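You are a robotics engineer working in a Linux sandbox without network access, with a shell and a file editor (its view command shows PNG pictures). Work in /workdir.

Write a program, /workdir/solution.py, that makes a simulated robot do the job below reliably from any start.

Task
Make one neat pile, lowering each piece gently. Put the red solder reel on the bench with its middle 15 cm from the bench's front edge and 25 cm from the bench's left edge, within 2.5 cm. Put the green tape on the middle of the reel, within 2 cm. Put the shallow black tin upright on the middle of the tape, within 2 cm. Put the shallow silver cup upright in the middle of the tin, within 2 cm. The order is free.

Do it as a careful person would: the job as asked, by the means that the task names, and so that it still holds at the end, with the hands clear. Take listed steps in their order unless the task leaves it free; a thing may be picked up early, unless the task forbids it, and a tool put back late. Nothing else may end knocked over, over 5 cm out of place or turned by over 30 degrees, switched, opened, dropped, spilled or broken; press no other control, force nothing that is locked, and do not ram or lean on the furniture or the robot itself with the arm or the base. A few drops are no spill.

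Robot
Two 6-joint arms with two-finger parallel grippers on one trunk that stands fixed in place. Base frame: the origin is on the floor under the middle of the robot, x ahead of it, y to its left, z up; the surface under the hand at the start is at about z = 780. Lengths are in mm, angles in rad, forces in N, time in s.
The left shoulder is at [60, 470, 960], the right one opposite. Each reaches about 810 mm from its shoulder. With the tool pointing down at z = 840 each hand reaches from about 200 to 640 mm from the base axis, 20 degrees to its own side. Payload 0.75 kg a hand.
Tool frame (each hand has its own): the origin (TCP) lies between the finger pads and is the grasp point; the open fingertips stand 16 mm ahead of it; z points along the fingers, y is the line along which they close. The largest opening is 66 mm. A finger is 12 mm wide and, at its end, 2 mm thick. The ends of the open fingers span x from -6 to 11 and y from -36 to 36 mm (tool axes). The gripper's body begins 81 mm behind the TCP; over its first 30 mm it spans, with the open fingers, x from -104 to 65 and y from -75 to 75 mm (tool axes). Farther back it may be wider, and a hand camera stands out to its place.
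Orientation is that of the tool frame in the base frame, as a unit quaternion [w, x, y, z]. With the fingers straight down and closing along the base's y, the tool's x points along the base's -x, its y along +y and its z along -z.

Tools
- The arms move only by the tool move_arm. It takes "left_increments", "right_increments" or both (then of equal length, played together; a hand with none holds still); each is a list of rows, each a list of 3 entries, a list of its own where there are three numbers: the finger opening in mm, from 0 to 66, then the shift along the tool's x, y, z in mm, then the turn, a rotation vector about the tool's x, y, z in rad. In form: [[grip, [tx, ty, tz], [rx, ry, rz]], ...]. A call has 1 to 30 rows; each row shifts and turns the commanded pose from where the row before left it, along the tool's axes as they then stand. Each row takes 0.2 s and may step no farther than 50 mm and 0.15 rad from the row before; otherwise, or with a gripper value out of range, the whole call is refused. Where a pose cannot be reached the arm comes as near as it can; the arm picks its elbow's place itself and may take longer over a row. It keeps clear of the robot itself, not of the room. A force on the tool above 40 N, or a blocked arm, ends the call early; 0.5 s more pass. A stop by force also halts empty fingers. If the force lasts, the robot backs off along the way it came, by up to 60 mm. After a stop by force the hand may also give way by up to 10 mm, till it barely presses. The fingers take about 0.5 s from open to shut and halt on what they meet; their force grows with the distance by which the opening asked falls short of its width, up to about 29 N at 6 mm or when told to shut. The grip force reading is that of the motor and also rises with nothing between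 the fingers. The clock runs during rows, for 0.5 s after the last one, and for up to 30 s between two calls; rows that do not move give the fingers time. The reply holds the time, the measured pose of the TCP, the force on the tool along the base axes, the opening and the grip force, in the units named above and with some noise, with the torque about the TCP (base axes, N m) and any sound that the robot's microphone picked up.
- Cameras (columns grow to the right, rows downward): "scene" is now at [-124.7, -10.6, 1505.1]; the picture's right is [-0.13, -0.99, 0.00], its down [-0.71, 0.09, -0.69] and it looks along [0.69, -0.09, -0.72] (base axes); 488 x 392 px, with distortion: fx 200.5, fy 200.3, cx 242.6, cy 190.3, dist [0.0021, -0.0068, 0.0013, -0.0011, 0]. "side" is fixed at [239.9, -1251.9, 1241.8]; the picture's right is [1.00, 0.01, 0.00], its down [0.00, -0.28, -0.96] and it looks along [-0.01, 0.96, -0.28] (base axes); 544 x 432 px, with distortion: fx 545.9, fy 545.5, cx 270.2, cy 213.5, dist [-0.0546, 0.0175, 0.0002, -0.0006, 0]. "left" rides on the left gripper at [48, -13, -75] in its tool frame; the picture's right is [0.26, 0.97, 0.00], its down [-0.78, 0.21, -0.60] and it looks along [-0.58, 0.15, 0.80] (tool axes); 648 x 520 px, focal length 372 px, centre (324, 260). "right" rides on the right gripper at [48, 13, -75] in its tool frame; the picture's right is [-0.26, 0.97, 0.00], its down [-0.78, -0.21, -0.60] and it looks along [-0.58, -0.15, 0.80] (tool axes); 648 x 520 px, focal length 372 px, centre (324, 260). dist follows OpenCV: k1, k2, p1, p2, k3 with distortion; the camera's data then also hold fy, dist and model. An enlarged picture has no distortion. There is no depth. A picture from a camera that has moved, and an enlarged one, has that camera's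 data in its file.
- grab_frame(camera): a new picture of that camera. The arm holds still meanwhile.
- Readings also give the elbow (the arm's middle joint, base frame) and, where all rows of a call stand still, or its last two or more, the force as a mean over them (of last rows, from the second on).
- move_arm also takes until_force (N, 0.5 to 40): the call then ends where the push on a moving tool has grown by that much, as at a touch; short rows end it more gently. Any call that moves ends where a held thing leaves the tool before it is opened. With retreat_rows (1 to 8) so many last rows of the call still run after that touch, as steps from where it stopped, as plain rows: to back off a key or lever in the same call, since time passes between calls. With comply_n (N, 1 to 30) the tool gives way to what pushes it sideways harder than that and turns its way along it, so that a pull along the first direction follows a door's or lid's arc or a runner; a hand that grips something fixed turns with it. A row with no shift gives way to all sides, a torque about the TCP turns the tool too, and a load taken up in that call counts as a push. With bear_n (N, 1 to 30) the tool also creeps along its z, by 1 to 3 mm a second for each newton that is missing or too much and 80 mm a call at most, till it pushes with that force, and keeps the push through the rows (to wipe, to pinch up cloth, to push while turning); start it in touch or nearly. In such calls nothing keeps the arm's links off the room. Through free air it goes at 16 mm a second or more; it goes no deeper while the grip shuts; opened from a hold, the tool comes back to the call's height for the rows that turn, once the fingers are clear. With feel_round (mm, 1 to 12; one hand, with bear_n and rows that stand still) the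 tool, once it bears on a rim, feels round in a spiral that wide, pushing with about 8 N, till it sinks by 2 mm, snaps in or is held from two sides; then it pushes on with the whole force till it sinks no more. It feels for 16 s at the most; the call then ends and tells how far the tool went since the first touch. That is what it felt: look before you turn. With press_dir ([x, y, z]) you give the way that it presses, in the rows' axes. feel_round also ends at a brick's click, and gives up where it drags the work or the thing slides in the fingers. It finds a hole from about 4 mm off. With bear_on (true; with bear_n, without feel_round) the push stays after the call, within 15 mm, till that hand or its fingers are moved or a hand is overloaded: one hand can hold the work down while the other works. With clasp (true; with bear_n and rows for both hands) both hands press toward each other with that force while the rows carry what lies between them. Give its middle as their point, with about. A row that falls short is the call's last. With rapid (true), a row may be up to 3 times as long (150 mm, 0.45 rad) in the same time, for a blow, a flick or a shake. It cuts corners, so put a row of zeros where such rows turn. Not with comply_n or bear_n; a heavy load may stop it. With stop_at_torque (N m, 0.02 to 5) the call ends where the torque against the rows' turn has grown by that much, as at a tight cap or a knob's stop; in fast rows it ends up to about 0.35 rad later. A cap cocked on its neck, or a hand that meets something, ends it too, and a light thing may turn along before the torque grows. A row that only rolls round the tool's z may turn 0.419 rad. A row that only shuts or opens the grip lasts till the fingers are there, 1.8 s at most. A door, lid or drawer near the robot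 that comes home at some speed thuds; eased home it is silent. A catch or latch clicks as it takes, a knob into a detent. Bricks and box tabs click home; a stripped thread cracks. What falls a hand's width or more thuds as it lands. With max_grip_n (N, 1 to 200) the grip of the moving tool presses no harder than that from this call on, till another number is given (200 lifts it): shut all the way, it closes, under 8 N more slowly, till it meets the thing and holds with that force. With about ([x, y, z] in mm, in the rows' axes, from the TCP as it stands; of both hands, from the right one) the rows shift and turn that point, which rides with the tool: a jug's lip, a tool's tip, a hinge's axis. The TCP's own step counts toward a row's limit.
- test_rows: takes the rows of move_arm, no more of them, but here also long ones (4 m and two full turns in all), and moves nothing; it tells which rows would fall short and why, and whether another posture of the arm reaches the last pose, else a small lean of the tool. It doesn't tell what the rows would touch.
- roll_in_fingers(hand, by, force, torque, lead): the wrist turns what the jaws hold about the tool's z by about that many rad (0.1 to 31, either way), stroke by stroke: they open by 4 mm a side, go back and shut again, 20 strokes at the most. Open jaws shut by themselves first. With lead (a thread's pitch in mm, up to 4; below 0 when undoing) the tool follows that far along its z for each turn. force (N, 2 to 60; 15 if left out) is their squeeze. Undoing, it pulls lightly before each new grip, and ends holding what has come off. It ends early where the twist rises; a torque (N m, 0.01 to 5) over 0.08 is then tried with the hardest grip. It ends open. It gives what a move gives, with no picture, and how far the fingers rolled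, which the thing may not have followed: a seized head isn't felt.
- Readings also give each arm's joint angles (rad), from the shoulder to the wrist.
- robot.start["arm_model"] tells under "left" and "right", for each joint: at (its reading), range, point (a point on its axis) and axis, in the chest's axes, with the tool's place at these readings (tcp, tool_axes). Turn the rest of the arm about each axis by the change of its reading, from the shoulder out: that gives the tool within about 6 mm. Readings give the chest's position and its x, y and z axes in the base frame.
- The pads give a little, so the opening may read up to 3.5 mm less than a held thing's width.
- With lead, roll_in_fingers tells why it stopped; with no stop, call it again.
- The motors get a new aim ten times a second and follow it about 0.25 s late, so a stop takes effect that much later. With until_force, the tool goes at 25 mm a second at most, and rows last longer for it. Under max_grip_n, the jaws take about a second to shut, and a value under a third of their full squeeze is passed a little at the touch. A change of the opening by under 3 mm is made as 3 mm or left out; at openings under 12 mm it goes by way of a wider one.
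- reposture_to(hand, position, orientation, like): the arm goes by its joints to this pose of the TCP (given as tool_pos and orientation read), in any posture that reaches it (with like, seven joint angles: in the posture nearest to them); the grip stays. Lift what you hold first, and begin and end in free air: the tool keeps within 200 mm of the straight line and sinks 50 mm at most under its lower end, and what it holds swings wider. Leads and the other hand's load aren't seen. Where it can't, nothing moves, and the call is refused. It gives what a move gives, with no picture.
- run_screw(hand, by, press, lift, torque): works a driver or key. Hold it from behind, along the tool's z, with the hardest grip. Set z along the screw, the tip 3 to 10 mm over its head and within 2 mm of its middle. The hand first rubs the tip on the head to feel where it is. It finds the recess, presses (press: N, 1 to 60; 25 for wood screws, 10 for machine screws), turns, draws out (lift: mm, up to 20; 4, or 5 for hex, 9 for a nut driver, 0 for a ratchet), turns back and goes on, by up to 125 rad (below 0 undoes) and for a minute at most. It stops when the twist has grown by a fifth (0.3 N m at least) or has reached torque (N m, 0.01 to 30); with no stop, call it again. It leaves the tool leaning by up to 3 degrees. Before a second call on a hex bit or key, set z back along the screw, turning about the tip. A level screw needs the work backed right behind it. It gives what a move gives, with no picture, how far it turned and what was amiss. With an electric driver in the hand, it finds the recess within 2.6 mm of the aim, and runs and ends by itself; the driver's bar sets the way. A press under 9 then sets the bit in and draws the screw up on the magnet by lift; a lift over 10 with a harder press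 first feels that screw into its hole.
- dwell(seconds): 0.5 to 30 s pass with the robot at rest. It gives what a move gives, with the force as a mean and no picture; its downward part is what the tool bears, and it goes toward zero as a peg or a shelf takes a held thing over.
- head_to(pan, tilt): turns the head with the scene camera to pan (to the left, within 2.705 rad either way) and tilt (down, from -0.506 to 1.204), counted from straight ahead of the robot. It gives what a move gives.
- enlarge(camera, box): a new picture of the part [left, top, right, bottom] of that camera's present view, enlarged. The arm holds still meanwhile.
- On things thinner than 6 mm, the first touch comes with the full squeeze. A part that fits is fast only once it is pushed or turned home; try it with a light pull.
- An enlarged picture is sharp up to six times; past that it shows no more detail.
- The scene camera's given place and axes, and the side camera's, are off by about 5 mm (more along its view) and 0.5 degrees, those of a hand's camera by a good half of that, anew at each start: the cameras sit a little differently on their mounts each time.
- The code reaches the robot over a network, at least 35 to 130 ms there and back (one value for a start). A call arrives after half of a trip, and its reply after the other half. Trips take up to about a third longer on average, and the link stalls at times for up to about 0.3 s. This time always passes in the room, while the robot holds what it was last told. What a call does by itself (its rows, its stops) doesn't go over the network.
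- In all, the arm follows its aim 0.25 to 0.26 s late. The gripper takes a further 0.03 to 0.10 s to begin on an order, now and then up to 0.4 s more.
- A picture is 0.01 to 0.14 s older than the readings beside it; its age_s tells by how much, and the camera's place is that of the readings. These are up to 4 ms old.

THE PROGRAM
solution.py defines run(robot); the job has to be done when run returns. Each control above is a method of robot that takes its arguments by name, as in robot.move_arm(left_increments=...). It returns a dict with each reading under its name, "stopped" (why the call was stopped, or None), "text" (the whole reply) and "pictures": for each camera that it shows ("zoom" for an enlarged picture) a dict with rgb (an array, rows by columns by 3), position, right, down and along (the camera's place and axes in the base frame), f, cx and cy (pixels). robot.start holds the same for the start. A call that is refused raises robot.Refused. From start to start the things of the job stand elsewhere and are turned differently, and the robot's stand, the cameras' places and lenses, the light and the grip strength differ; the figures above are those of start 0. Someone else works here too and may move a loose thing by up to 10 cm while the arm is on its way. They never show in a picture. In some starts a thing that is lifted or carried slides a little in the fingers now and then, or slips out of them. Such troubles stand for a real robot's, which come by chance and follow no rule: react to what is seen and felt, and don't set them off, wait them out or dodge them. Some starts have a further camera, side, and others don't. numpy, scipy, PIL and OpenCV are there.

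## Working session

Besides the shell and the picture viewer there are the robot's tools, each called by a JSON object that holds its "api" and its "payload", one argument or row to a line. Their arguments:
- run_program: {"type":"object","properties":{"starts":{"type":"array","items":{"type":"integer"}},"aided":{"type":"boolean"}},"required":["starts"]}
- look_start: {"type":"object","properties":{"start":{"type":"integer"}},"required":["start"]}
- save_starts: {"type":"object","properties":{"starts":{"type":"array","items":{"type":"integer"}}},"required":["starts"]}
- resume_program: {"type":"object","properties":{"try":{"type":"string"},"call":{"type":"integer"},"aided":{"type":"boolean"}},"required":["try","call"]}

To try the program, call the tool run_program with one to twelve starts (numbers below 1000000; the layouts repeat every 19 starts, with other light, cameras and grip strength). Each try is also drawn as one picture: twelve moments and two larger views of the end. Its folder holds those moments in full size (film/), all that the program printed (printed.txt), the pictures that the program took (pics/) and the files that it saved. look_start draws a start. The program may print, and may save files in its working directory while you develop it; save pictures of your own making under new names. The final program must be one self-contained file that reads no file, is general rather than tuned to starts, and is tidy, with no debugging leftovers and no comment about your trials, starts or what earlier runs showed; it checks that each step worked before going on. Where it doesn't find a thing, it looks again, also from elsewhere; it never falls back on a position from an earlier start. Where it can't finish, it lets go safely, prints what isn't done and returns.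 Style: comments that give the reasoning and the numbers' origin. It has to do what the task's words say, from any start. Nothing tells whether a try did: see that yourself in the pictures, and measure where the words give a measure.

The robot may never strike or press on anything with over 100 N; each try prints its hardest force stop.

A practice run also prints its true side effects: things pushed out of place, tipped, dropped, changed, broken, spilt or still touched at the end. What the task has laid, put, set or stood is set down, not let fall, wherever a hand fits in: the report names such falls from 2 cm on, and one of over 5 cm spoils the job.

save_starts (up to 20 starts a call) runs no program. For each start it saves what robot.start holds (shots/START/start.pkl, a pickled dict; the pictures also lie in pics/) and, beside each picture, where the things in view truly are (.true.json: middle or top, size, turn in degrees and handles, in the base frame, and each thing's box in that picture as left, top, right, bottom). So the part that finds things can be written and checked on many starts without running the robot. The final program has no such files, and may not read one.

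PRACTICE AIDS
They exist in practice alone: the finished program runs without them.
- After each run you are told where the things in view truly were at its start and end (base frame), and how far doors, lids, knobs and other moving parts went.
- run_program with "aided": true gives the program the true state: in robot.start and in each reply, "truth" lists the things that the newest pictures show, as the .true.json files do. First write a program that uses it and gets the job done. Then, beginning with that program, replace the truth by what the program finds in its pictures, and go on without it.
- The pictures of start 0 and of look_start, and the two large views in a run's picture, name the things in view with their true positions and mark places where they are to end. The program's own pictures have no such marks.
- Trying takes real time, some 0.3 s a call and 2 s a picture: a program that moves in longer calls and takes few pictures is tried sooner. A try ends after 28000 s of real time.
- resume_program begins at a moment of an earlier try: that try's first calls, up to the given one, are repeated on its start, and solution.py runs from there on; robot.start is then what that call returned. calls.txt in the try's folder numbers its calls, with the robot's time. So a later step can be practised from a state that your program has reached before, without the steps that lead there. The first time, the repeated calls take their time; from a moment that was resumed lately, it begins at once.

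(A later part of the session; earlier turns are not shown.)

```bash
            return resting(shape, self.goal), None
        support = self.bench.spots[PILE[PILE.index(shape) - 1]]
        return resting(shape, support.top, seat(support, shape)), support

    def in_place(self, shape):
        """Whether a piece stands as asked, given that those under it do."""
        spot = self.bench.spots.get(shape)
        if spot is None or spot.leans:
            return False
        target, support = self.target(shape)
        # The task allows 25 and 20 mm, of which the measuring may take 8 and 4. Half of what is
        # left is asked for, unless that means undoing the pile or has been tried twice.
        limit = 17 if shape is REEL else 16
        tries = sum(transfer.shape is shape for transfer in self.finished)
        if shape not in self.bench.under.values() and tries < 2:
            limit /= 2
        return (self.bench.under[shape] is (support and support.shape)
                and apart(spot.top, target.top) < limit)

    def left_to_do(self):
        return list(itertools.dropwhile(self.in_place, PILE)) if self.goal is not None else PILE

    def on_top_of(self, piece):
        """The highest piece that lies on this one, or else that one. A seated cup goes along."""
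        above = [spot for spot in self.bench.spots.values()
                 if spot.shape is not piece.shape and spot.foot[2] > piece.foot[2] + 8
                 and apart(spot.top, piece.top) < spot.shape.outer + piece.shape.outer - 3
                 and (spot.leans or (spot.shape, self.bench.under[spot.shape]) != (CUP, TIN))]
        return max(above, key=lambda spot: spot.top[2], default=piece)

    def free_place(self, piece):
        """The nearest place beside the goal where a piece is out of the way."""
        places = self.goal + np.mgrid[-90:41:10, -220:171:10, 0:1].reshape(3, -1).T
        room = np.minimum(self.bench.room(places, piece.shape), apart(places, self.goal) - 60)
        lack = np.maximum(piece.shape.outer + 35 - room, 0)
        return resting(piece.shape, places[np.argmin(apart(places, piece.top) + 20 * lack)])

    def next_transfer(self, shape):
        """The best way to move this piece to its place, or first whatever is in its way."""
        if shape not in self.bench.spots:
            self.seek_by_hand(shape)
        piece, (target, support) = self.bench.spots[shape], self.target(shape)
        in_way = [spot for spot in self.bench.spots.values()
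                  if PILE.index(spot.shape) > PILE.index(shape) and self.bench.under[spot.shape] is not shape
                  and apart(spot.top, target.top) < spot.shape.outer + shape.outer + 8]
        first = self.on_top_of(in_way[0] if in_way else piece)
        if first is not piece:
            piece, target, support = first, self.free_place(first), None
        ways = [Transfer(self.bench, arm, piece, target, support, swivel, lean, side)
                for arm in self.arms for swivel in np.arange(-3, 4) * 0.4
                for lean in np.arange(6) * 0.1 for side in (-1, 1)]
        for way in ways:  # what has failed here is tried again only if it is much the best
            way.cost += 2 * sum((way.shape, way.arm, way.swivel) == (old.shape, old.arm, old.swivel)
                                and apart(old.piece.top, piece.top) < 20 for old in self.failed)
        ways = sorted((way for way in ways if way.reaches), key=lambda way: way.cost)
        way = next((way for way in ways[:60] if way.is_clear()), None)
        if way is None:
            raise Setback(f"no hand can reach the {piece.shape.name}")
        note('MOVE', way.shape.name, way.arm.side, 'swivel', way.swivel, 'lean', round(np.arccos(-way.end_axes[2, 2]), 1), 'side', way.side, 'cost', way.cost, 'rank', ways.index(way), 'to', target.foot)  #DEV
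        return way

    def carry_out(self, transfer):
        try:
            transfer.run()
            self.finished.append(transfer)
        except Setback as setback:
            print(f"Starting over with the {transfer.shape.name}: {setback}.")
            note('SETBACK', setback, 'true', truth(transfer.shape))  #DEV
            self.failed.append(transfer)
            for _ in range(3):
                with contextlib.suppress(Setback):  # the piece may slip on its way back, too
                    return transfer.give_up()
            transfer.arm.set_grip(transfer.hold.release)

    def work(self):
        for rounds_left in reversed(range(ROUNDS)):
            try:
                self.park()
                self.bench.survey()
                if self.goal is None:
                    self.measure_goal()
                if not self.left_to_do():
                    print("The pile stands at its place.")
                    return
                if rounds_left:
                    self.carry_out(self.next_transfer(self.left_to_do()[0]))
            except Setback as setback:
                print(f"Looking again: {setback}.")
                note('SETBACK', setback)  #DEV
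        print("Not done: the " + ", the ".join(shape.name for shape in self.left_to_do()) + ".")


def run(robot):
    Job(robot).work()
E
sed -i 's/^import copy/import contextlib\nimport copy/' src/1_base.py
python3 - <<'E'
s=open('/workdir/src/5_job.py').read()
# distances to the edges are taken at the landmark / at the work area itself
s=s.replace('''            edge = seen and bench_edge(view, arm.level_by(view, seen).foot + 80 * ahead, front, 330)
''','''            edge = seen and bench_edge(view, arm.level_by(view, seen).foot, front, 330, ahead)
''')
s=s.replace('''                distance = edge[0] * (1 / (edge[1] @ front)) - 80 * (edge[1] @ ahead) * 0
                marks.append((spot, outward, distance + (spot.top - WORK_AREA) @ front))
''','''                marks.append((spot, outward, edge[0] + (spot.top - WORK_AREA) @ front))
''')
s=s.replace('''            edge = bench_edge(self.bench.view(middle, half), WORK_AREA + [20, 0, 0],
                              np.array([0.0, 1.0, 0.0]), 450)
''','''            edge = bench_edge(self.bench.view(middle, half), WORK_AREA, LEFT, 450, AHEAD)
''')
s=s.replace("ahead = np.array([0.0, -np.sign(arm.shoulder[1]), 0.0])","ahead = -np.sign(arm.shoulder[1]) * LEFT")
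open('/workdir/src/5_job.py','w').write(s)
s=open('/workdir/src/1_base.py').read()
s=s.replace("UP = np.array([0.0, 0.0, 1.0])","AHEAD, LEFT, UP = np.eye(3)")
open('/workdir/src/1_base.py','w').write(s)
s=open('/workdir/src/2_vision.py').read()
a=s.index("def bench_edge(");b=s.index("    grid = origin + out")
s=s[:a]+'''def bench_edge(view, origin, outward, reach, along):
    """The first long straight edge met on going outward from a point on the bench's top.

    It is looked at from 80 mm before that point to 240 mm after it, in the direction along.
    Returns its distance and its outward direction, or None.
    """
    along = unit(along - (along @ outward) * outward)
    out, run = np.arange(0.0, reach), np.arange(-80.0, 240.0)
'''+s[b:]
s=s.replace("0.4 * length","0.4 * len(run)")
open('/workdir/src/2_vision.py','w').write(s)
s=open('/workdir/dev.py').read()
s=s.replace("    score = r and refine(view, r, 0.5, 0.003)[1]\n","    score = r and r.fit\n").replace("    if r is None or score < 0.55: note('     find', spot.shape.name, score)\n","")
s=s.replace("def true_goal","def tilt(s): return round(float(np.degrees(np.arccos(min(1, s.axis[2])))), 1)\ndef true_goal")
open('/workdir/dev.py','w').write(s)
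E
python3 build.py; python3 -m pyflakes solution.py 2>&1 | head; cat > t4.py <<'E'
# replays logged finds with the present code
from ev import *
import os
n=0;t0=time.time()
for run in sorted(os.listdir('runs')):
    if not run.startswith(tuple(sys.argv[1:])): continue
    for e in load(run):
        if e[0]=='edge':
            v=unpack(e[2]);o,d=e[3][:2]
            if len(e[3])==4 and np.ndim(e[3][3])==0:
                if abs(d[0])>.5: r=bench_edge(v,o,d,330,unit(v.axes[:,2]*[0,1,0]))
                else: r=bench_edge(v,WORK_AREA,LEFT,450,AHEAD);r=r and (r[0]-110,r[1])
                if not r or abs(r[0]-e[4][0])>2.5 or abs(d[0])<.5: print(run,e[1],'edge',round(e[4][0]),r and (round(r[0]),round(r[1][0]*57.3,1)))
        if e[0]!='find': continue
        a=list(e[4]);a[2]=.09 if a[2]==.1 else a[2]
        r=find(unpack(e[2]),spot(e[3]),*a);n+=1
        if (r is None)!=(e[6] is None) or (r and np.linalg.norm(r.top-e[6][1])>2): print(run,e[1],e[3][0],a,e[7] and round(e[7],2),r and round(r.fit,2),r and e[6] and r.top-e[6][1])
print(n,time.time()-t0)
E
python3 t4.py 006
```

```text
1200 lines
python3.13: No module named pyflakes
006_start0 17 edge 109 (108, np.float64(0.5))
006_start2 17 edge 222 (223, np.float64(-0.0))
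006_start2 19 edge 51 (46, np.float64(-57.2))
006_start2 22 edge 82 (75, np.float64(-57.3))
006_start2 122 tin [8, 4, 0.09] None 0.72 None
006_start3 17 edge 174 (174, np.float64(-0.0))
006_start3 22 edge 158 (85, np.float64(-57.3))
006_start4 17 edge 175 (175, np.float64(-0.0))
006_start5 17 edge 119 (121, np.float64(-0.2))
006_start6 17 edge 159 (159, np.float64(0.2))
006_start7 17 edge 120 (122, np.float64(-0.0))
006_start7 19 edge 44 (39, np.float64(-57.2))
006_start8 17 edge 156 (156, np.float64(0.5))
529 96.03359365463257
```

```bash
cd /workdir && ls && cat src/1_base.py src/2_vision.py
```

```text
G.pkl
an1.py
an2.py
an3.py
an4.py
an5.py
an6.py
build.py
dev.py
edges.py
ev.py
fits.pkl
kin.py
lib0.py
mkprobe.py
mont.py
obs.pkl
p1.py
pics
runs
shots
solution.py
src
start0
t1.py
t2.py
t3.py
t4.py
tab.py
v0.py
"""Piles the solder reel, the tape, the tin and the cup at the asked place on the bench.

Before every move the head camera finds all four pieces, and the next move follows from what
it sees. So each step is checked, and a piece that slipped or was moved is simply taken again.

The arms' readings are off by up to a centimetre and some degrees, so every grasp and every
setting down is steered by the hand's own camera. All pieces are round and of known size:
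fitting their circles to the edges of one picture gives their place and their tilt.

Lengths are in mm and angles in rad.
"""
import contextlib
import copy
import itertools
from typing import NamedTuple

import cv2
import numpy as np
from scipy.ndimage import maximum_filter, uniform_filter1d
from scipy.spatial import cKDTree
from scipy.spatial.transform import Rotation

BENCH_Z = 780.0
FROM_FRONT, FROM_LEFT = 150.0, 250.0  # the place that the task gives for the reel
AHEAD, LEFT, UP = np.eye(3)


class Shape(NamedTuple):
    """A round piece. Circles are (radius, height over its top), measured in close pictures."""
    name: str
    colour: str
    height: float
    outer: float
    inner: float
    edges: tuple  # circles that show as edges
    skin: tuple   # circles on which its colour shows


REEL = Shape("reel", "red", 28, 27.8, 7.5,
             ((27.8, 0), (7.5, 0), (27.8, -26.5)), ((18, 0), (26.5, -26)))
TAPE = Shape("tape", "green", 19, 30.9, 17,
             ((30.9, 0), (20.3, 0), (17, 0), (17, -18.9), (30.9, -19)), ((25.5, 0), (30.9, -14)))
TIN = Shape("tin", "black", 22, 36.9, 34.9,
            ((36.9, 0), (34.9, 0), (33.85, -18.9), (36.9, -21)), ((34.5, -9), (36.9, -10)))
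CUP = Shape("cup", "silver", 22, 30.9, 28.75,
            ((30.9, -0.2), (28.75, 0), (28.75, -18.4), (30.9, -21.3)), ((29.8, 0),))
PILE = (REEL, TAPE, TIN, CUP)  # from the bottom up
TIN_FLOOR = 3.5  # thickness of the tin's floor


class Spot(NamedTuple):
    """Where a piece is: the middle of its top, its axis, and how well a picture bears it out."""
    shape: Shape
    top: np.ndarray
    axis: np.ndarray = UP
    fit: float = 0.0

    @property
    def foot(self):
        return self.top - self.shape.height * self.axis

    @property
    def leans(self):
        """Level pieces read up to 4 degrees of tilt; one that leans on another has 15 or more."""
        return self.axis[2] < np.cos(np.radians(9))

    def shifted(self, by):
        return self._replace(top=self.top + by)

    def points(self, circles):
        """Points round the given circles of the piece: circles by points by 3."""
        axes = swing(UP, self.axis)
        return np.array([self.top + (r * RING + h * UP) @ axes.T for r, h in circles])


class Setback(Exception):
    """A step did not work. The job goes on from a new look at the bench."""


# ---------------------------------------------------------------- geometry

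ANGLES = np.linspace(0, 2 * np.pi, 120, endpoint=False)
RING = np.column_stack([np.cos(ANGLES), np.sin(ANGLES), 0 * ANGLES])


def unit(v):
    return v / (np.linalg.norm(v, axis=-1, keepdims=True) + 1e-12)


def turn(rotvec):
    return Rotation.from_rotvec(rotvec).as_matrix()


def rotvec(matrix):
    return Rotation.from_matrix(matrix).as_rotvec()


def swing(a, b):
    """The smallest turn that takes direction a to direction b."""
    across = np.cross(a, b)
    return turn(unit(across) * np.arctan2(np.linalg.norm(across), a @ b))


def apart(a, b):
    """Distance as seen from above."""
    return np.linalg.norm((a - b)[..., :2], axis=-1)




def resting(shape, point, level=BENCH_Z):
    """A piece that stands at a point's x and y with its foot at this level."""
    return Spot(shape, np.array([point[0], point[1], level + shape.height]))


def seat(support, shape):
    """The level at which a support bears a piece: its top, or its floor if the piece fits in."""
    if support.shape is TIN and shape.outer < TIN.inner:
        return support.foot[2] + TIN_FLOOR
    return support.top[2]
# ---------------------------------------------------------------- pictures

def sample(image, pixels):
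    """The image's values at an array of pixel positions; zero outside the image."""
    flat = pixels.reshape(-1, 2).astype(np.float32)
    # remap takes at most 32767 rows and columns, so the list is folded.
    folded = np.concatenate([flat, np.zeros((-len(flat) % 1000, 2), np.float32)])
    values = cv2.remap(image, folded.reshape(-1, 1000, 2), None, cv2.INTER_LINEAR)
    return values.reshape(len(folded), -1)[:len(flat)].reshape(pixels.shape[:-1] + image.shape[2:])


def gradients(rgb, blur):
    """Slopes along x and y as a share of the local brightness, so that shade does not matter."""
    smooth = cv2.GaussianBlur(rgb, (0, 0), blur)
    level = cv2.GaussianBlur(smooth.mean(axis=2), (0, 0), 6)[..., None] + 15
    return cv2.Sobel(smooth, -1, 1, 0) / (8 * level), cv2.Sobel(smooth, -1, 0, 1) / (8 * level)


GRAIN = 0.02  # slopes up to this come from the mat's weave and the camera's grain


def edge_field(rgb, blur):
    """Each edge's direction as a doubled angle, so that light-to-dark and dark-to-light agree."""
    gx, gy = gradients(rgb, blur)
    strength = (gx ** 2 + gy ** 2).mean(axis=2, keepdims=True) + GRAIN ** 2
    return np.dstack([(gx ** 2 - gy ** 2).mean(axis=2), (2 * gx * gy).mean(axis=2)]) / strength


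class View:
    """A picture without distortion, and the pose of its camera."""

    def __init__(self, picture):
        self.rgb = np.asarray(picture["rgb"], np.float32)
        self.position = np.array(picture["position"], float)
        self.axes = turn(rotvec(np.column_stack([picture[k] for k in ("right", "down", "along")])))
        self.f = picture["f"]
        self.centre = np.array([picture["cx"], picture["cy"]]) - 0.5
        self.gx, self.gy = gradients(self.rgb, 0.7)
        self.free = np.zeros(self.rgb.shape[:2], np.float32)  # 1 where nothing is in the way
        self.free[3:-3, 3:-3] = 1

    def project(self, points):
        local = (points - self.position) @ self.axes
        return self.centre + self.f * local[..., :2] / np.maximum(local[..., 2:], 1)

    def scale(self, point):
        """Pixels per mm at a point."""
        return self.f / max((point - self.position) @ self.axes[:, 2], 1)

    def turn_about(self, point, rotation):
        self.position = point + rotation @ (self.position - point)
        self.axes = rotation @ self.axes

    def hide(self, points):
        """Leaves the outline of these points, and 3 pixels round it, out of later fits."""
        hull = cv2.convexHull(self.project(points).reshape(-1, 2).round().astype(np.int32))
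        cv2.fillConvexPoly(self.free, hull, 0)
        cv2.polylines(self.free, [hull], True, 0, 6)

    def without(self, spots, margin=0.0):
        """This view with these pieces left out of later fits."""
        view = copy.copy(self)
        view.free = self.free.copy()
        for spot in spots:
            radius = spot.shape.outer + margin
            view.hide(spot.points([(radius, 0), (radius, -spot.shape.height)]))
        return view

    def shows(self, points):
        return sample(self.free, self.project(points)) > 0.99

    def unshaded(self, spot, circles):
        """Which points of these circles the piece itself leaves in sight."""
        eye = (self.position - spot.top) @ swing(UP, spot.axis)
        rows = []
        for r, h in circles:
            ray = eye - (r * RING + h * UP)
            at_top = apart(r * RING, ray * h / ray[:, 2:])  # where the ray passes the top
            if h > -1:
                rows.append(np.ones(len(RING), bool))
            elif r <= spot.shape.inner:
                rows.append(at_top < spot.shape.inner - 0.7)
            else:
                rows.append((at_top > spot.shape.outer + 0.7) & ((ray * RING).sum(axis=1) > 0))
        return np.array(rows)


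def normals(pixels):
    along = unit(np.roll(pixels, -1, axis=1) - np.roll(pixels, 1, axis=1))
    return np.stack([along[..., 1], -along[..., 0]], axis=-1)


def edge_peaks(view, pixels, span):
    """Looks across projected circles: the offsets tried, and how surely an edge lies at each."""
    across = normals(pixels)[:, :, None]
    offsets = np.arange(-span, span + 0.1, 0.5)
    probes = pixels[:, :, None] + across * offsets[:, None]
    gx, gy = sample(view.gx, probes), sample(view.gy, probes)
    right = uniform_filter1d(gx * across[..., :1] + gy * across[..., 1:], 3, axis=1, mode="wrap")
    right = (right ** 2).mean(axis=-1)
    wrong = ((gx * across[..., 1:] - gy * across[..., :1]) ** 2).mean(axis=-1)
    peak = right >= maximum_filter(right, (1, 1, 3))
    sure = right / (right + 4 * wrong + GRAIN ** 2) * peak * (sample(view.free, probes) > 0.99)
    return offsets, sure.reshape(-1, len(offsets))


def refine(view, spot, loose_z, loose_tilt):
    """Pulls a piece's circles onto the edges near them, through ever narrower windows.

    loose_z and loose_tilt tell how far its height and its axis are in doubt. The fit that
    comes back is the share of its visible circles that lies on edges.
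    """
    circles, axes = spot.shape.edges, swing(UP, spot.axis)
    prior = np.diag(np.array([20, 20, loose_z, loose_tilt, loose_tilt], float) ** -2)

    def posed(x):
        return Spot(spot.shape, spot.top + x[:3], axes @ unit(np.array([x[3], x[4], 1])))

    x = np.zeros(5)
    for window in (1.6, 1.1, 0.8, 0.55, 0.4, 0.3):  # mm; the thin walls are 2 mm wide
        window = max(window * view.scale(spot.top), 0.8)
        points = posed(x).points(circles)
        pixels = view.project(points)
        seen = (view.unshaded(posed(x), circles) & view.shows(points)).ravel()
        offsets, sure = edge_peaks(view, pixels, np.ceil(3 * window + 1))
        moved = np.array([view.project(posed(x + 1e-3 * e).points(circles)) for e in np.eye(5)])
        slopes = 1e3 * ((moved - pixels) * normals(pixels)).sum(axis=-1).reshape(5, -1).T
        step = np.zeros(5)
        for _ in range(8):
            pull = sure * np.exp(-0.5 * ((offsets - (slopes @ step)[:, None]) / window) ** 2)
            total = pull.sum(axis=1) + 1e-9
            # Three neighbours share one smoothed slope, so each counts a third.
            weight = seen * total / (total + 0.5) / (3 * window ** 2)
            step = np.linalg.solve(slopes.T @ (slopes * weight[:, None]) + prior,
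                                   slopes.T @ (weight * (pull @ offsets) / total) - prior @ x)
        x += step
    return posed(x)._replace(fit=(pull.max(axis=1) * seen).sum() / max(seen.sum(), 35))


def search(view, poses, reach, keep=3):
    """The likeliest places of a piece on a grid within reach (in x, y) of any of these poses."""
    reach = np.broadcast_to(reach, 2)
    pitch = max(1.0, np.sqrt(reach.prod()) / 100)
    field = edge_field(view.rgb, max(0.7, 0.5 * pitch * view.scale(poses[0].top)))
    field = np.dstack([field * view.free[..., None], view.free])
    xs, ys = (np.arange(-r, r + 0.1, pitch) for r in reach)
    shifts = np.stack(np.meshgrid(xs, ys, [0.0], indexing="ij"), axis=-1)[:, :, 0]
    found = []
    for pose in poses:
        points = pose.points(pose.shape.edges)
        chosen = view.unshaded(pose, pose.shape.edges) & (np.arange(len(RING)) % 3 == 0)
        sums = np.zeros(shifts.shape[:2] + (2,))
        for point, (nx, ny) in zip(points[chosen], normals(view.project(points))[chosen]):
            values = sample(field, view.project(point + shifts))
            sums += values @ np.array([[nx * nx - ny * ny, 0], [2 * nx * ny, 0], [0, 1]])
        score = sums[..., 0] / (sums[..., 1] + 15)  # the 15 holds back scraps of a circle
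        peaks = np.argwhere(score >= maximum_filter(score, 5))
        peaks = sorted(map(tuple, peaks), key=lambda i: -score[i])[:4 * keep]
        found += [pose.shifted(shifts[i])._replace(fit=score[i]) for i in peaks]
    found.sort(key=lambda place: -place.fit)
    if reach.max() > 12:  # any nearer, no other thing can be taken for the piece
        found = (place for place in found if has_colour(view, place))
    return list(itertools.islice(found, keep))


def has_colour(view, spot):
    """Whether enough of what shows of a piece at this spot has that piece's colour."""
    points = spot.points(spot.shape.skin)
    points = points[view.unshaded(spot, spot.shape.skin) & view.shows(points)]
    if len(points) < 10:
        return False
    r, g, b = sample(view.rgb, view.project(points)).T + 5
    # Glare pales red and green to a lead of 20 %; a colour cast gives the mat up to 10 %.
    red, green = r > 1.17 * np.maximum(g, b), g > 1.12 * np.maximum(r, b)
    grey, mat = (r + g + b) / 3, np.median(view.rgb[view.free > 0][::16]) + 5
    # The tin mirrors its neighbours' colours, so only its darkness counts.
    fits = {"red": red, "green": green, "black": grey < 1.15 * mat,
            "silver": ~red & ~green & (grey > 0.85 * mat)}
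    return fits[spot.shape.colour].mean() > 0.4


GOOD_FIT = 0.44  # pieces score 0.5 to 0.95, chance patterns up to 0.35


def find(view, spot, reach, loose_z, loose_tilt):
    """The piece as the picture shows it near a spot, or None."""
    sight = spot.top - view.position
    # Heights and tilts are tried in steps that move the rim by what refine can take up.
    steps = round(0.5 * loose_z * view.scale(spot.top) * spot.shape.outer / np.linalg.norm(sight))
    depths = np.arange(-steps, steps + 1) * 1.5 * loose_z / max(steps, 1)
    slopes = [(a, b) for a, b in itertools.product(np.arange(-5, 6) / 5, repeat=2)
              if np.hypot(a, b) <= 2 * loose_tilt]
    axes = swing(UP, spot.axis)
    poses = [Spot(spot.shape, spot.top + depth * unit(sight), axes @ unit(np.array([a, b, 1])))
             for depth in depths for a, b in slopes]
    places = [refine(view, place, loose_z, loose_tilt)
              for place in search(view, poses, reach, 3 if len(slopes) == 1 else 8)]
    return max((place for place in places
                if place.fit > GOOD_FIT and abs(place.top[2] - spot.top[2]) < 2.5 * loose_z + 1),
               key=lambda place: place.fit, default=None)


def bench_edge(view, origin, outward, reach, along):
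    """The first long straight edge met on going outward from a point on the bench's top.

    It is looked at from 80 mm before that point to 240 mm after it, in the direction along.
    Returns its distance and its outward direction, or None.
    """
    along = unit(along - (along @ outward) * outward)
    out, run = np.arange(0.0, reach), np.arange(-80.0, 240.0)
    grid = origin + out[None, :, None] * outward + run[:, None, None] * along
    gx, gy = gradients(sample(view.rgb, view.project(grid)), 1.2)
    free = cv2.erode(view.shows(grid).astype(np.float32), np.ones((7, 7)))
    right = (cv2.blur(gx, (1, 15)) ** 2).mean(axis=2)
    sure = free * right / (right + 4 * (cv2.blur(gy, (1, 15)) ** 2).mean(axis=2) + GRAIN ** 2)
    both = np.dstack([sure * (right >= maximum_filter(right, (1, 3))), free]).astype(np.float32)
    both[..., 0] = cv2.dilate(both[..., 0], np.ones((1, 2)))
    leans = np.arange(-0.16, 0.161, 0.004)  # the bench's turn and the camera's error together
    score = []
    for lean in leans:
        pixels = np.stack(np.broadcast_arrays(out + lean * run[:, None],
                                              run[:, None] - run[0]), axis=-1)
        hits, seen = sample(both, pixels).sum(axis=0).T
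        score.append(hits / np.maximum(seen, 0.4 * len(run)))
    best = np.max(score, axis=0)
    # The bench's edges score 0.5 or more, what lies on it up to 0.3.
    lines = np.flatnonzero((best > 0.41) & (best >= maximum_filter(best, 5)))
    if not len(lines):
        return None
    # The rounded edge darkens some mm before it ends: its outermost line is the true one.
    line = lines[lines <= lines[0] + 10][-1]
    lean = leans[np.argmax(np.array(score)[:, line])]
    return out[line] / np.hypot(1, lean), unit(outward - lean * along)
```

```bash
cd /workdir && cat src/3_arm.py src/4_head.py
```

```text
# ---------------------------------------------------------------- arms

JOINTS = [0, 1, 3, 4, 5, 6]  # the readings also list a third joint, which is fixed
FULL_OPENING = 66.0
TIP = np.array([2.5, 0.0, 16.0])  # the middle of the fingertips in the tool frame
WRIST = np.array([-2.5, 0.0, -216.0])  # from the fingertips, by the arm model
# A finger as measured in the hand pictures, with y counted outward from its pad: four edges
# that show well, and the corners of two convex parts that cover it.
FINGER_EDGES = np.array([[(7.7, 0, 16.2), (-2, -0.2, 15.7)], [(7.7, 0, 16.2), (15.5, 4.2, -24)],
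                         [(-2, -0.2, 15.7), (-14, 3, -19)], [(7.7, 1.7, 16.2), (16, 18, -24)]])
FINGER_PARTS = (np.array([(8, -0.5, 17), (8, 2, 17), (-2.5, -0.5, 16.5), (-2.5, 2, 16.5),
                          (19.5, 5, -40), (20, 25, -40), (-22, 4, -40), (-28, 5, -60)]),
                np.array([(19.5, 5, -40), (20, 25, -40), (34, 5, -52), (34, 25, -52),
                          (-22, 4, -40), (-28, 5, -60), (20, 5, -66), (20, 30, -66)]))


def both_fingers(points, opening):
    return [(points + [0, opening / 2, 0]) * [1, side, 1] for side in (-1, 1)]


def hand_axes(heading, lean=0.0):
    """Fingers down, the camera looking toward heading and the fingertips leant that way."""
    return turn(heading * UP) @ np.diag([-1.0, 1.0, -1.0]) @ turn([0, -lean, 0])


class Arm:
    """An arm with its hand and camera.

    Places are in the arm's own frame: that of its readings, with the hand's true slant put
    in. It is up to 2 cm off the head camera's frame, by a shift that changes slowly with posture.
    """

    def __init__(self, robot, side):
        self.robot, self.side = robot, side
        model, chest = robot.start["arm_model"][side], np.array(robot.start["chest position"])
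        self.model = (np.array(model["at"])[JOINTS], unit(np.array(model["axis"])[JOINTS]),
                      np.array(model["point"])[JOINTS] + chest, np.array(model["tcp"]) + chest,
                      turn(rotvec(np.transpose(model["tool_axes"]))))
        self.shoulder = self.model[2][1]
        self.joints = self.model[0]
        self.read(robot.start)
        self.aim, self.grip = (self.tcp, self.read_axes), FULL_OPENING
        # Friction leaves each joint behind its aim by sag + drag * its way of moving.
        # These are typical values from the readings; every free move corrects them.
        self.sag = np.array([0, -5, 0, 0, -1, 0]) * 1e-3
        self.usual_drag = np.array([2.5, 17, 9, 2.5, 5, 4]) * 1e-3
        self.drag = self.usual_drag.copy()
        self.slant = np.eye(3)      # true against read axes, as seen along the arm
        self.mount = np.zeros(3)    # the camera's true against its given place, tool frame

    def read(self, reply):
        w, x, y, z = reply[self.side + "_orientation"]
        self.read_axes = Rotation.from_quat([x, y, z, w]).as_matrix()
        self.tcp = np.array(reply[self.side + "_tool_pos"], float)
        self.opening = reply[self.side + "_width"]
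        self.joints = self.joints_for(self.tcp, self.read_axes, self.joints)

    def pose_at(self, joints):
        """The TCP's place and axes at these joint angles, and the Jacobian."""
        zeros, axes, points, tcp, tool = self.model
        spin, shift, lines = np.eye(3), np.zeros(3), []
        for axis, point, angle in zip(axes, points, joints - zeros):
            lines.append((spin @ axis, spin @ point + shift))
            own = turn(axis * angle)
            spin, shift = spin @ own, shift + spin @ (point - own @ point)
        tcp = spin @ tcp + shift
        return tcp, spin @ tool, np.array([[*np.cross(a, tcp - p), *a] for a, p in lines]).T

    def joints_for(self, tcp, axes, joints):
        weights = np.array([1, 1, 1, 200, 200, 200])  # a turn counts by the hand's length
        for _ in range(30):
            now, now_axes, jacobian = self.pose_at(joints)
            miss = weights * np.concatenate([tcp - now, rotvec(axes @ now_axes.T)])
            if np.abs(miss).max() < 0.01:
                break
            jacobian *= weights[:, None]
            step = np.linalg.solve(jacobian.T @ jacobian + np.eye(6), jacobian.T @ miss)
            joints = joints + step / max(1, np.abs(step).max() / 0.3)
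        return joints

    def heading(self, point):
        x, y, _ = point - self.shoulder
        return np.arctan2(y, x)

    def levelling(self, point):
        """The turn from read to true axes for a hand at this point."""
        along_arm = turn(self.heading(point) * UP)
        return along_arm @ self.slant @ along_arm.T

    @property
    def axes(self):
        return self.levelling(self.tcp) @ self.read_axes

    @property
    def tip(self):
        return self.tcp + self.axes @ TIP

    def overreach(self, tip, axes):
        """How far the wrist would be beyond 592 mm; the arm is straight at 606."""
        return np.linalg.norm(tip + axes @ WRIST - self.shoulder) - 592

    def move(self, tip, axes, opening=None, pace=28.0, free=True):
        """Takes the fingertips to a pose along a straight line, at most pace mm a row.

        Each joint is aimed ahead by what its friction will keep back. free says that nothing
        is touched, so that what is missed in the end tells about that friction.
        """
        tip = tip - max(self.overreach(tip, axes), 0) * unit(tip + axes @ WRIST - self.shoulder)
        tcp = tip - axes @ TIP
        shift, twist = tcp - self.tcp, rotvec(self.levelling(tcp).T @ axes @ self.read_axes.T)
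        # Starting and stopping softly makes the middle rows 1.5 times the mean.
        count = int(1.5 * max(np.linalg.norm(shift) / pace, np.linalg.norm(twist) / 0.1)) + 1
        path = [self.joints]
        for s in np.arange(1, count + 1) / count:
            s = s * s * (3 - 2 * s)
            path.append(self.joints_for(self.tcp + s * shift, turn(s * twist) @ self.read_axes,
                                        path[-1]))
        ways = np.clip(np.diff(path, axis=0) * count / 7e-4, -1, 1)  # readings show 0.7 mrad
        self.grip = self.grip if opening is None else opening
        self.send(path + self.sag + self.drag * np.vstack([ways[:1], ways]))
        if free:
            miss = (path[-1] - self.joints) * (ways[-1] * (path[-1] - path[0]) >= 0)
            miss = np.clip(miss, -0.02, 0.02)  # more than this is no friction
            self.sag = self.sag + 0.55 * miss
            self.drag = np.clip(self.drag + 0.25 * miss * ways[-1],
                                0.5 * self.usual_drag, 1.7 * self.usual_drag)

    def send(self, aims):
        """Runs through these joint angles, and rests for a row."""
        rows = []
        for joints in aims:
            tcp, axes, _ = self.pose_at(joints)
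            shift, twist = tcp - self.aim[0], rotvec(self.aim[1].T @ axes)
            parts = int(max(np.linalg.norm(shift) / 48, np.linalg.norm(twist) / 0.145)) + 1
            rows += [[self.grip, ((shift / parts) @ self.aim[1] @ turn(twist * i / parts)).tolist(),
                      (twist / parts).tolist()] for i in range(parts)]
            self.aim = (tcp, axes)
        self.play(rows + [[self.grip, [0, 0, 0], [0, 0, 0]]])

    def play(self, rows):
        for first in range(0, len(rows), 30):
            reply = self.robot.move_arm(**{self.side + "_increments": rows[first:first + 30]})
            self.read(reply)
            if reply["stopped"]:
                self.aim = (self.tcp, self.read_axes)
                raise Setback(f"the {self.side} arm stopped: {reply['stopped']}")

    def settle(self, tip, axes, within, pace):
        """Moves, and makes up for what is missed, unless the hand is held back."""
        sag = self.sag
        for attempt in range(4):
            self.move(tip, axes, pace=pace)
            miss = np.linalg.norm(self.tip - tip)
            if miss < within:
                break
            if attempt and miss > within + 5:
                self.sag = sag
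                raise Setback(f"the {self.side} hand is held back")
        note('  settle', attempt, self.tip - tip)  #DEV

    def can_pass(self, tips, axes):
        """Whether the robot's own body leaves room for the hand at these places in turn."""
        rows, (tcp, now) = [], self.aim
        for tip in tips:
            step = tip - axes @ TIP - tcp
            rows.append([self.grip, (step @ now).tolist(), rotvec(now.T @ axes).tolist()])
            tcp, now = tcp + step, axes
        return "short" not in self.robot.test_rows(**{self.side + "_increments": rows})["text"]

        """Moves the fingers alone, with the joints' aims eased so that they press on nothing."""
        self.send([self.joints + self.sag])
        self.grip = opening
        self.play([[opening, [0, 0, 0], [0, 0, 0]]] * 3)

    def to_hand(self, spot):
        return spot._replace(top=(spot.top - self.tcp) @ self.axes, axis=spot.axis @ self.axes)

    def from_hand(self, spot):
        return spot._replace(top=self.tcp + self.axes @ spot.top, axis=self.axes @ spot.axis)

    def snap(self):
        """A picture from the hand, with its camera's pose in the tool frame."""
        view = View(self.robot.grab_frame(camera=self.side)["pictures"][self.side])
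        view.position = (view.position - self.tcp) @ self.read_axes + self.mount
        view.axes = self.read_axes.T @ view.axes
        return view

    def look(self):
        """A picture from the hand in the arm's frame, with the fingers left out."""
        view = self.snap()
        for part in FINGER_PARTS:
            for finger in both_fingers(part, self.opening):
                view.hide(finger)
        view.position, view.axes = self.tcp + self.axes @ view.position, self.axes @ view.axes
        return view

    def calibrate(self, views):
        """Finds where the camera sits, from the open fingers before changing backgrounds."""
        share = np.linspace(0.05, 0.95, 30)[:, None]
        ends = np.concatenate(both_fingers(FINGER_EDGES, FULL_OPENING))
        points = ends[:, :1] + share * (ends[:, 1:] - ends[:, :1])
        dx, dy = unit(np.diff(views[0].project(ends), axis=1)).transpose(2, 0, 1)
        doubled = np.stack([dy * dy - dx * dx, -2 * dx * dy], axis=-1)

        def misfit(shifts, field):
            pixels = views[0].project(points - shifts[..., None, None, :])
            return -(sample(field, pixels) * doubled).mean(axis=(-1, -2, -3))

        coarse, fine = (np.mean([edge_field(view.rgb, blur) for view in views], axis=0)
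                        for blur in (1.5, 0.7))
        grid = np.mgrid[-9:9.1, -9:9.1, -9:9.1].reshape(3, -1).T  # three times the stated error
        first = grid[np.argmin(misfit(grid, coarse))]
        near = first + grid / 6
        self.mount = self.mount + near[np.argmin(misfit(near, fine))]

    def level_by(self, view, spot):
        """Learns the hand's slant from a piece that stands level, and rights view and piece."""
        fix, along_arm = swing(spot.axis, UP), turn(self.heading(self.tcp) * UP)
        self.slant = along_arm.T @ fix @ along_arm @ self.slant
        view.turn_about(self.tcp, fix)
        return Spot(spot.shape, self.tcp + fix @ (spot.top - self.tcp))


# ---------------------------------------------------------------- the bench, seen from the head

WORK_AREA = np.array([380.0, -60.0, BENCH_Z])  # the middle of what the two hands reach
# Wide views as a middle and a half width: the work area, its right, its left and its back.
WIDE_VIEWS = [(WORK_AREA + [x, y, 0], half)
              for x, y, half in ((0, 0, 420), (0, -260, 300), (0, 220, 300), (170, 0, 420))]
CLUTTER_HEIGHT = 35.0  # the sponge, the highest of the other things within reach


class Bench:
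    """What the head camera has seen: the pieces, what each rests on, and the other things."""

    def __init__(self, robot):
        self.robot = robot
        robot.head_to(pan=-0.1, tilt=0.95)  # looks at the work area
        self.whole = View(robot.grab_frame(camera="scene")["pictures"]["scene"])
        self.spots, self.under, self.views, self.clutter = {}, {}, [], np.zeros((0, 3))

    def view(self, point, half):
        """An enlarged picture reaching half mm to each side of a point, one for each survey."""
        middle, limits = self.whole.project(point), np.array(self.whole.rgb.shape[1::-1])
        for earlier, size, view in self.views:
            if size == half and np.abs(earlier - middle).max() < 10:
                return view
        span = np.minimum(half * self.whole.scale(point) * np.array([1, 0.8]), limits / 2)
        inside = np.clip(middle, span, limits - span)
        box = [int(edge) for edge in (*(inside - span), *(inside + span))]
        view = View(self.robot.enlarge(camera="scene", box=box)["pictures"]["zoom"])
        self.views.append((middle, half, view))
        return view

    def look_closely(self, guess, found, reach, loose_z, loose_tilt):
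        """Fits a piece in a close view, leaving out the pieces found so far."""
        # Of a cup in the tin only the top hides anything.
        others = [spot._replace(shape=CUP._replace(height=0))
                  if (spot.shape, guess.shape) == (CUP, TIN) else spot for spot in found]
        return find(self.view(guess.top, 150).without(others), guess, reach, loose_z, loose_tilt)

    def sightings(self, shape, found):
        """Tries ever less likely places for a piece; gives the piece or None for each."""
        last = self.spots.get(shape)
        if last:
            yield self.look_closely(last, found, 20, 5, 0.02)
        for middle, half in WIDE_VIEWS:
            poses = [resting(shape, middle, BENCH_Z + height) for height in (0, 40)]
            for guess in search(self.view(middle, half), poses, (200, half)):
                yield self.look_closely(guess, found, 12, 10, 0.02)
            if last and any(np.linalg.norm(other.foot - last.top) < 22 for other in found):
                yield last  # a wider piece stands on it and hides it
            if last:
                yield self.look_closely(resting(shape, last.top, BENCH_Z + 20), found, 70, 12, 0.45)
                last = None

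    def locate(self, shape, found):
        spot = next(filter(None, self.sightings(shape, found)), None)
        # A level piece in the open scores 0.6 or more. With less it may well be leaning.
        if spot and spot.fit < 0.62 and all(apart(spot.top, other.top) > 40 for other in found):
            leaning = self.look_closely(spot, found, 15, 10, 0.4)
            if leaning and leaning.fit > spot.fit + 0.05:
                return leaning
        return spot

    def survey(self):
        """Finds the pieces anew, from the top of the pile down. The hands must be parked."""
        self.views, found = [], []
        for shape in PILE[::-1]:
            found += filter(None, [self.locate(shape, found)])
        self.spots, self.under = {}, {}
        # Heights are seen to about a centimetre; in doubt the pieces are in the pile's order.
        for spot in sorted(found, key=lambda spot: spot.foot[2] + 8 * PILE.index(spot.shape)):
            self.enter(spot)
            note('survey', spot.shape.name, self.spots[spot.shape].top, 'dz', round(spot.top[2] - self.spots[spot.shape].top[2]), 'tilt', tilt(spot), 'fit', spot.fit, 'on', self.under[spot.shape] and self.under[spot.shape].name, 'true', truth(spot.shape))  #DEV
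        self.map_clutter()

    def enter(self, spot):
        """Notes a piece and what it rests on.

        A picture gives the line of sight far better than the distance along it, so a level
        piece is moved along that line till it stands on its support.
        """
        shape, sight = spot.shape, spot.top - self.whole.position
        for support in sorted(self.spots.values(), key=lambda other: -other.top[2]) + [None]:
            rise = (seat(support, shape) if support else BENCH_Z) - spot.foot[2]
            top = spot.top + sight * rise / sight[2]
            if support is None or (abs(rise) < 20 and apart(top, support.top) < support.shape.outer):
                self.spots[shape] = spot if spot.leans else Spot(shape, top, UP, spot.fit)
                self.under[shape] = support and support.shape
                return

    def map_clutter(self):
        """Lists the points of the bench that are too bright or too coloured to be its mat."""
        view = self.view(*WIDE_VIEWS[0]).without(self.spots.values(), margin=4)
        grid = WORK_AREA + np.mgrid[-200:260:3, -450:450:3, 0:1].reshape(3, -1).T
        grid = grid[view.shows(grid)]
        colours = sample(view.rgb, view.project(grid))
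        self.clutter = grid[colours.max(axis=1) > 1.7 * np.median(colours) + 10]

    def room(self, points, shape):
        """How far each point is, seen from above, from what reaches up to it, but one piece."""
        room = cKDTree(self.clutter[:, :2]).query(points[:, :2])[0]
        room[points[:, 2] > BENCH_Z + CLUTTER_HEIGHT] = np.inf
        for spot in self.spots.values():
            if spot.shape is not shape:
                gap = apart(points, spot.top) - spot.shape.outer
                room = np.where(points[:, 2] < spot.top[2] + 3, np.minimum(room, gap), room)
        return room

    def clear_level(self, start, end, shape):
        """The lowest level at which a piece and the fingers on it pass along a straight way."""
        way = np.linspace(start, end, 60) * [1, 1, 0]
        for level in np.arange(BENCH_Z, BENCH_Z + 120, 2):
            if self.room(way + level * UP, shape).min() > shape.outer + 25:
                break
        return level
```

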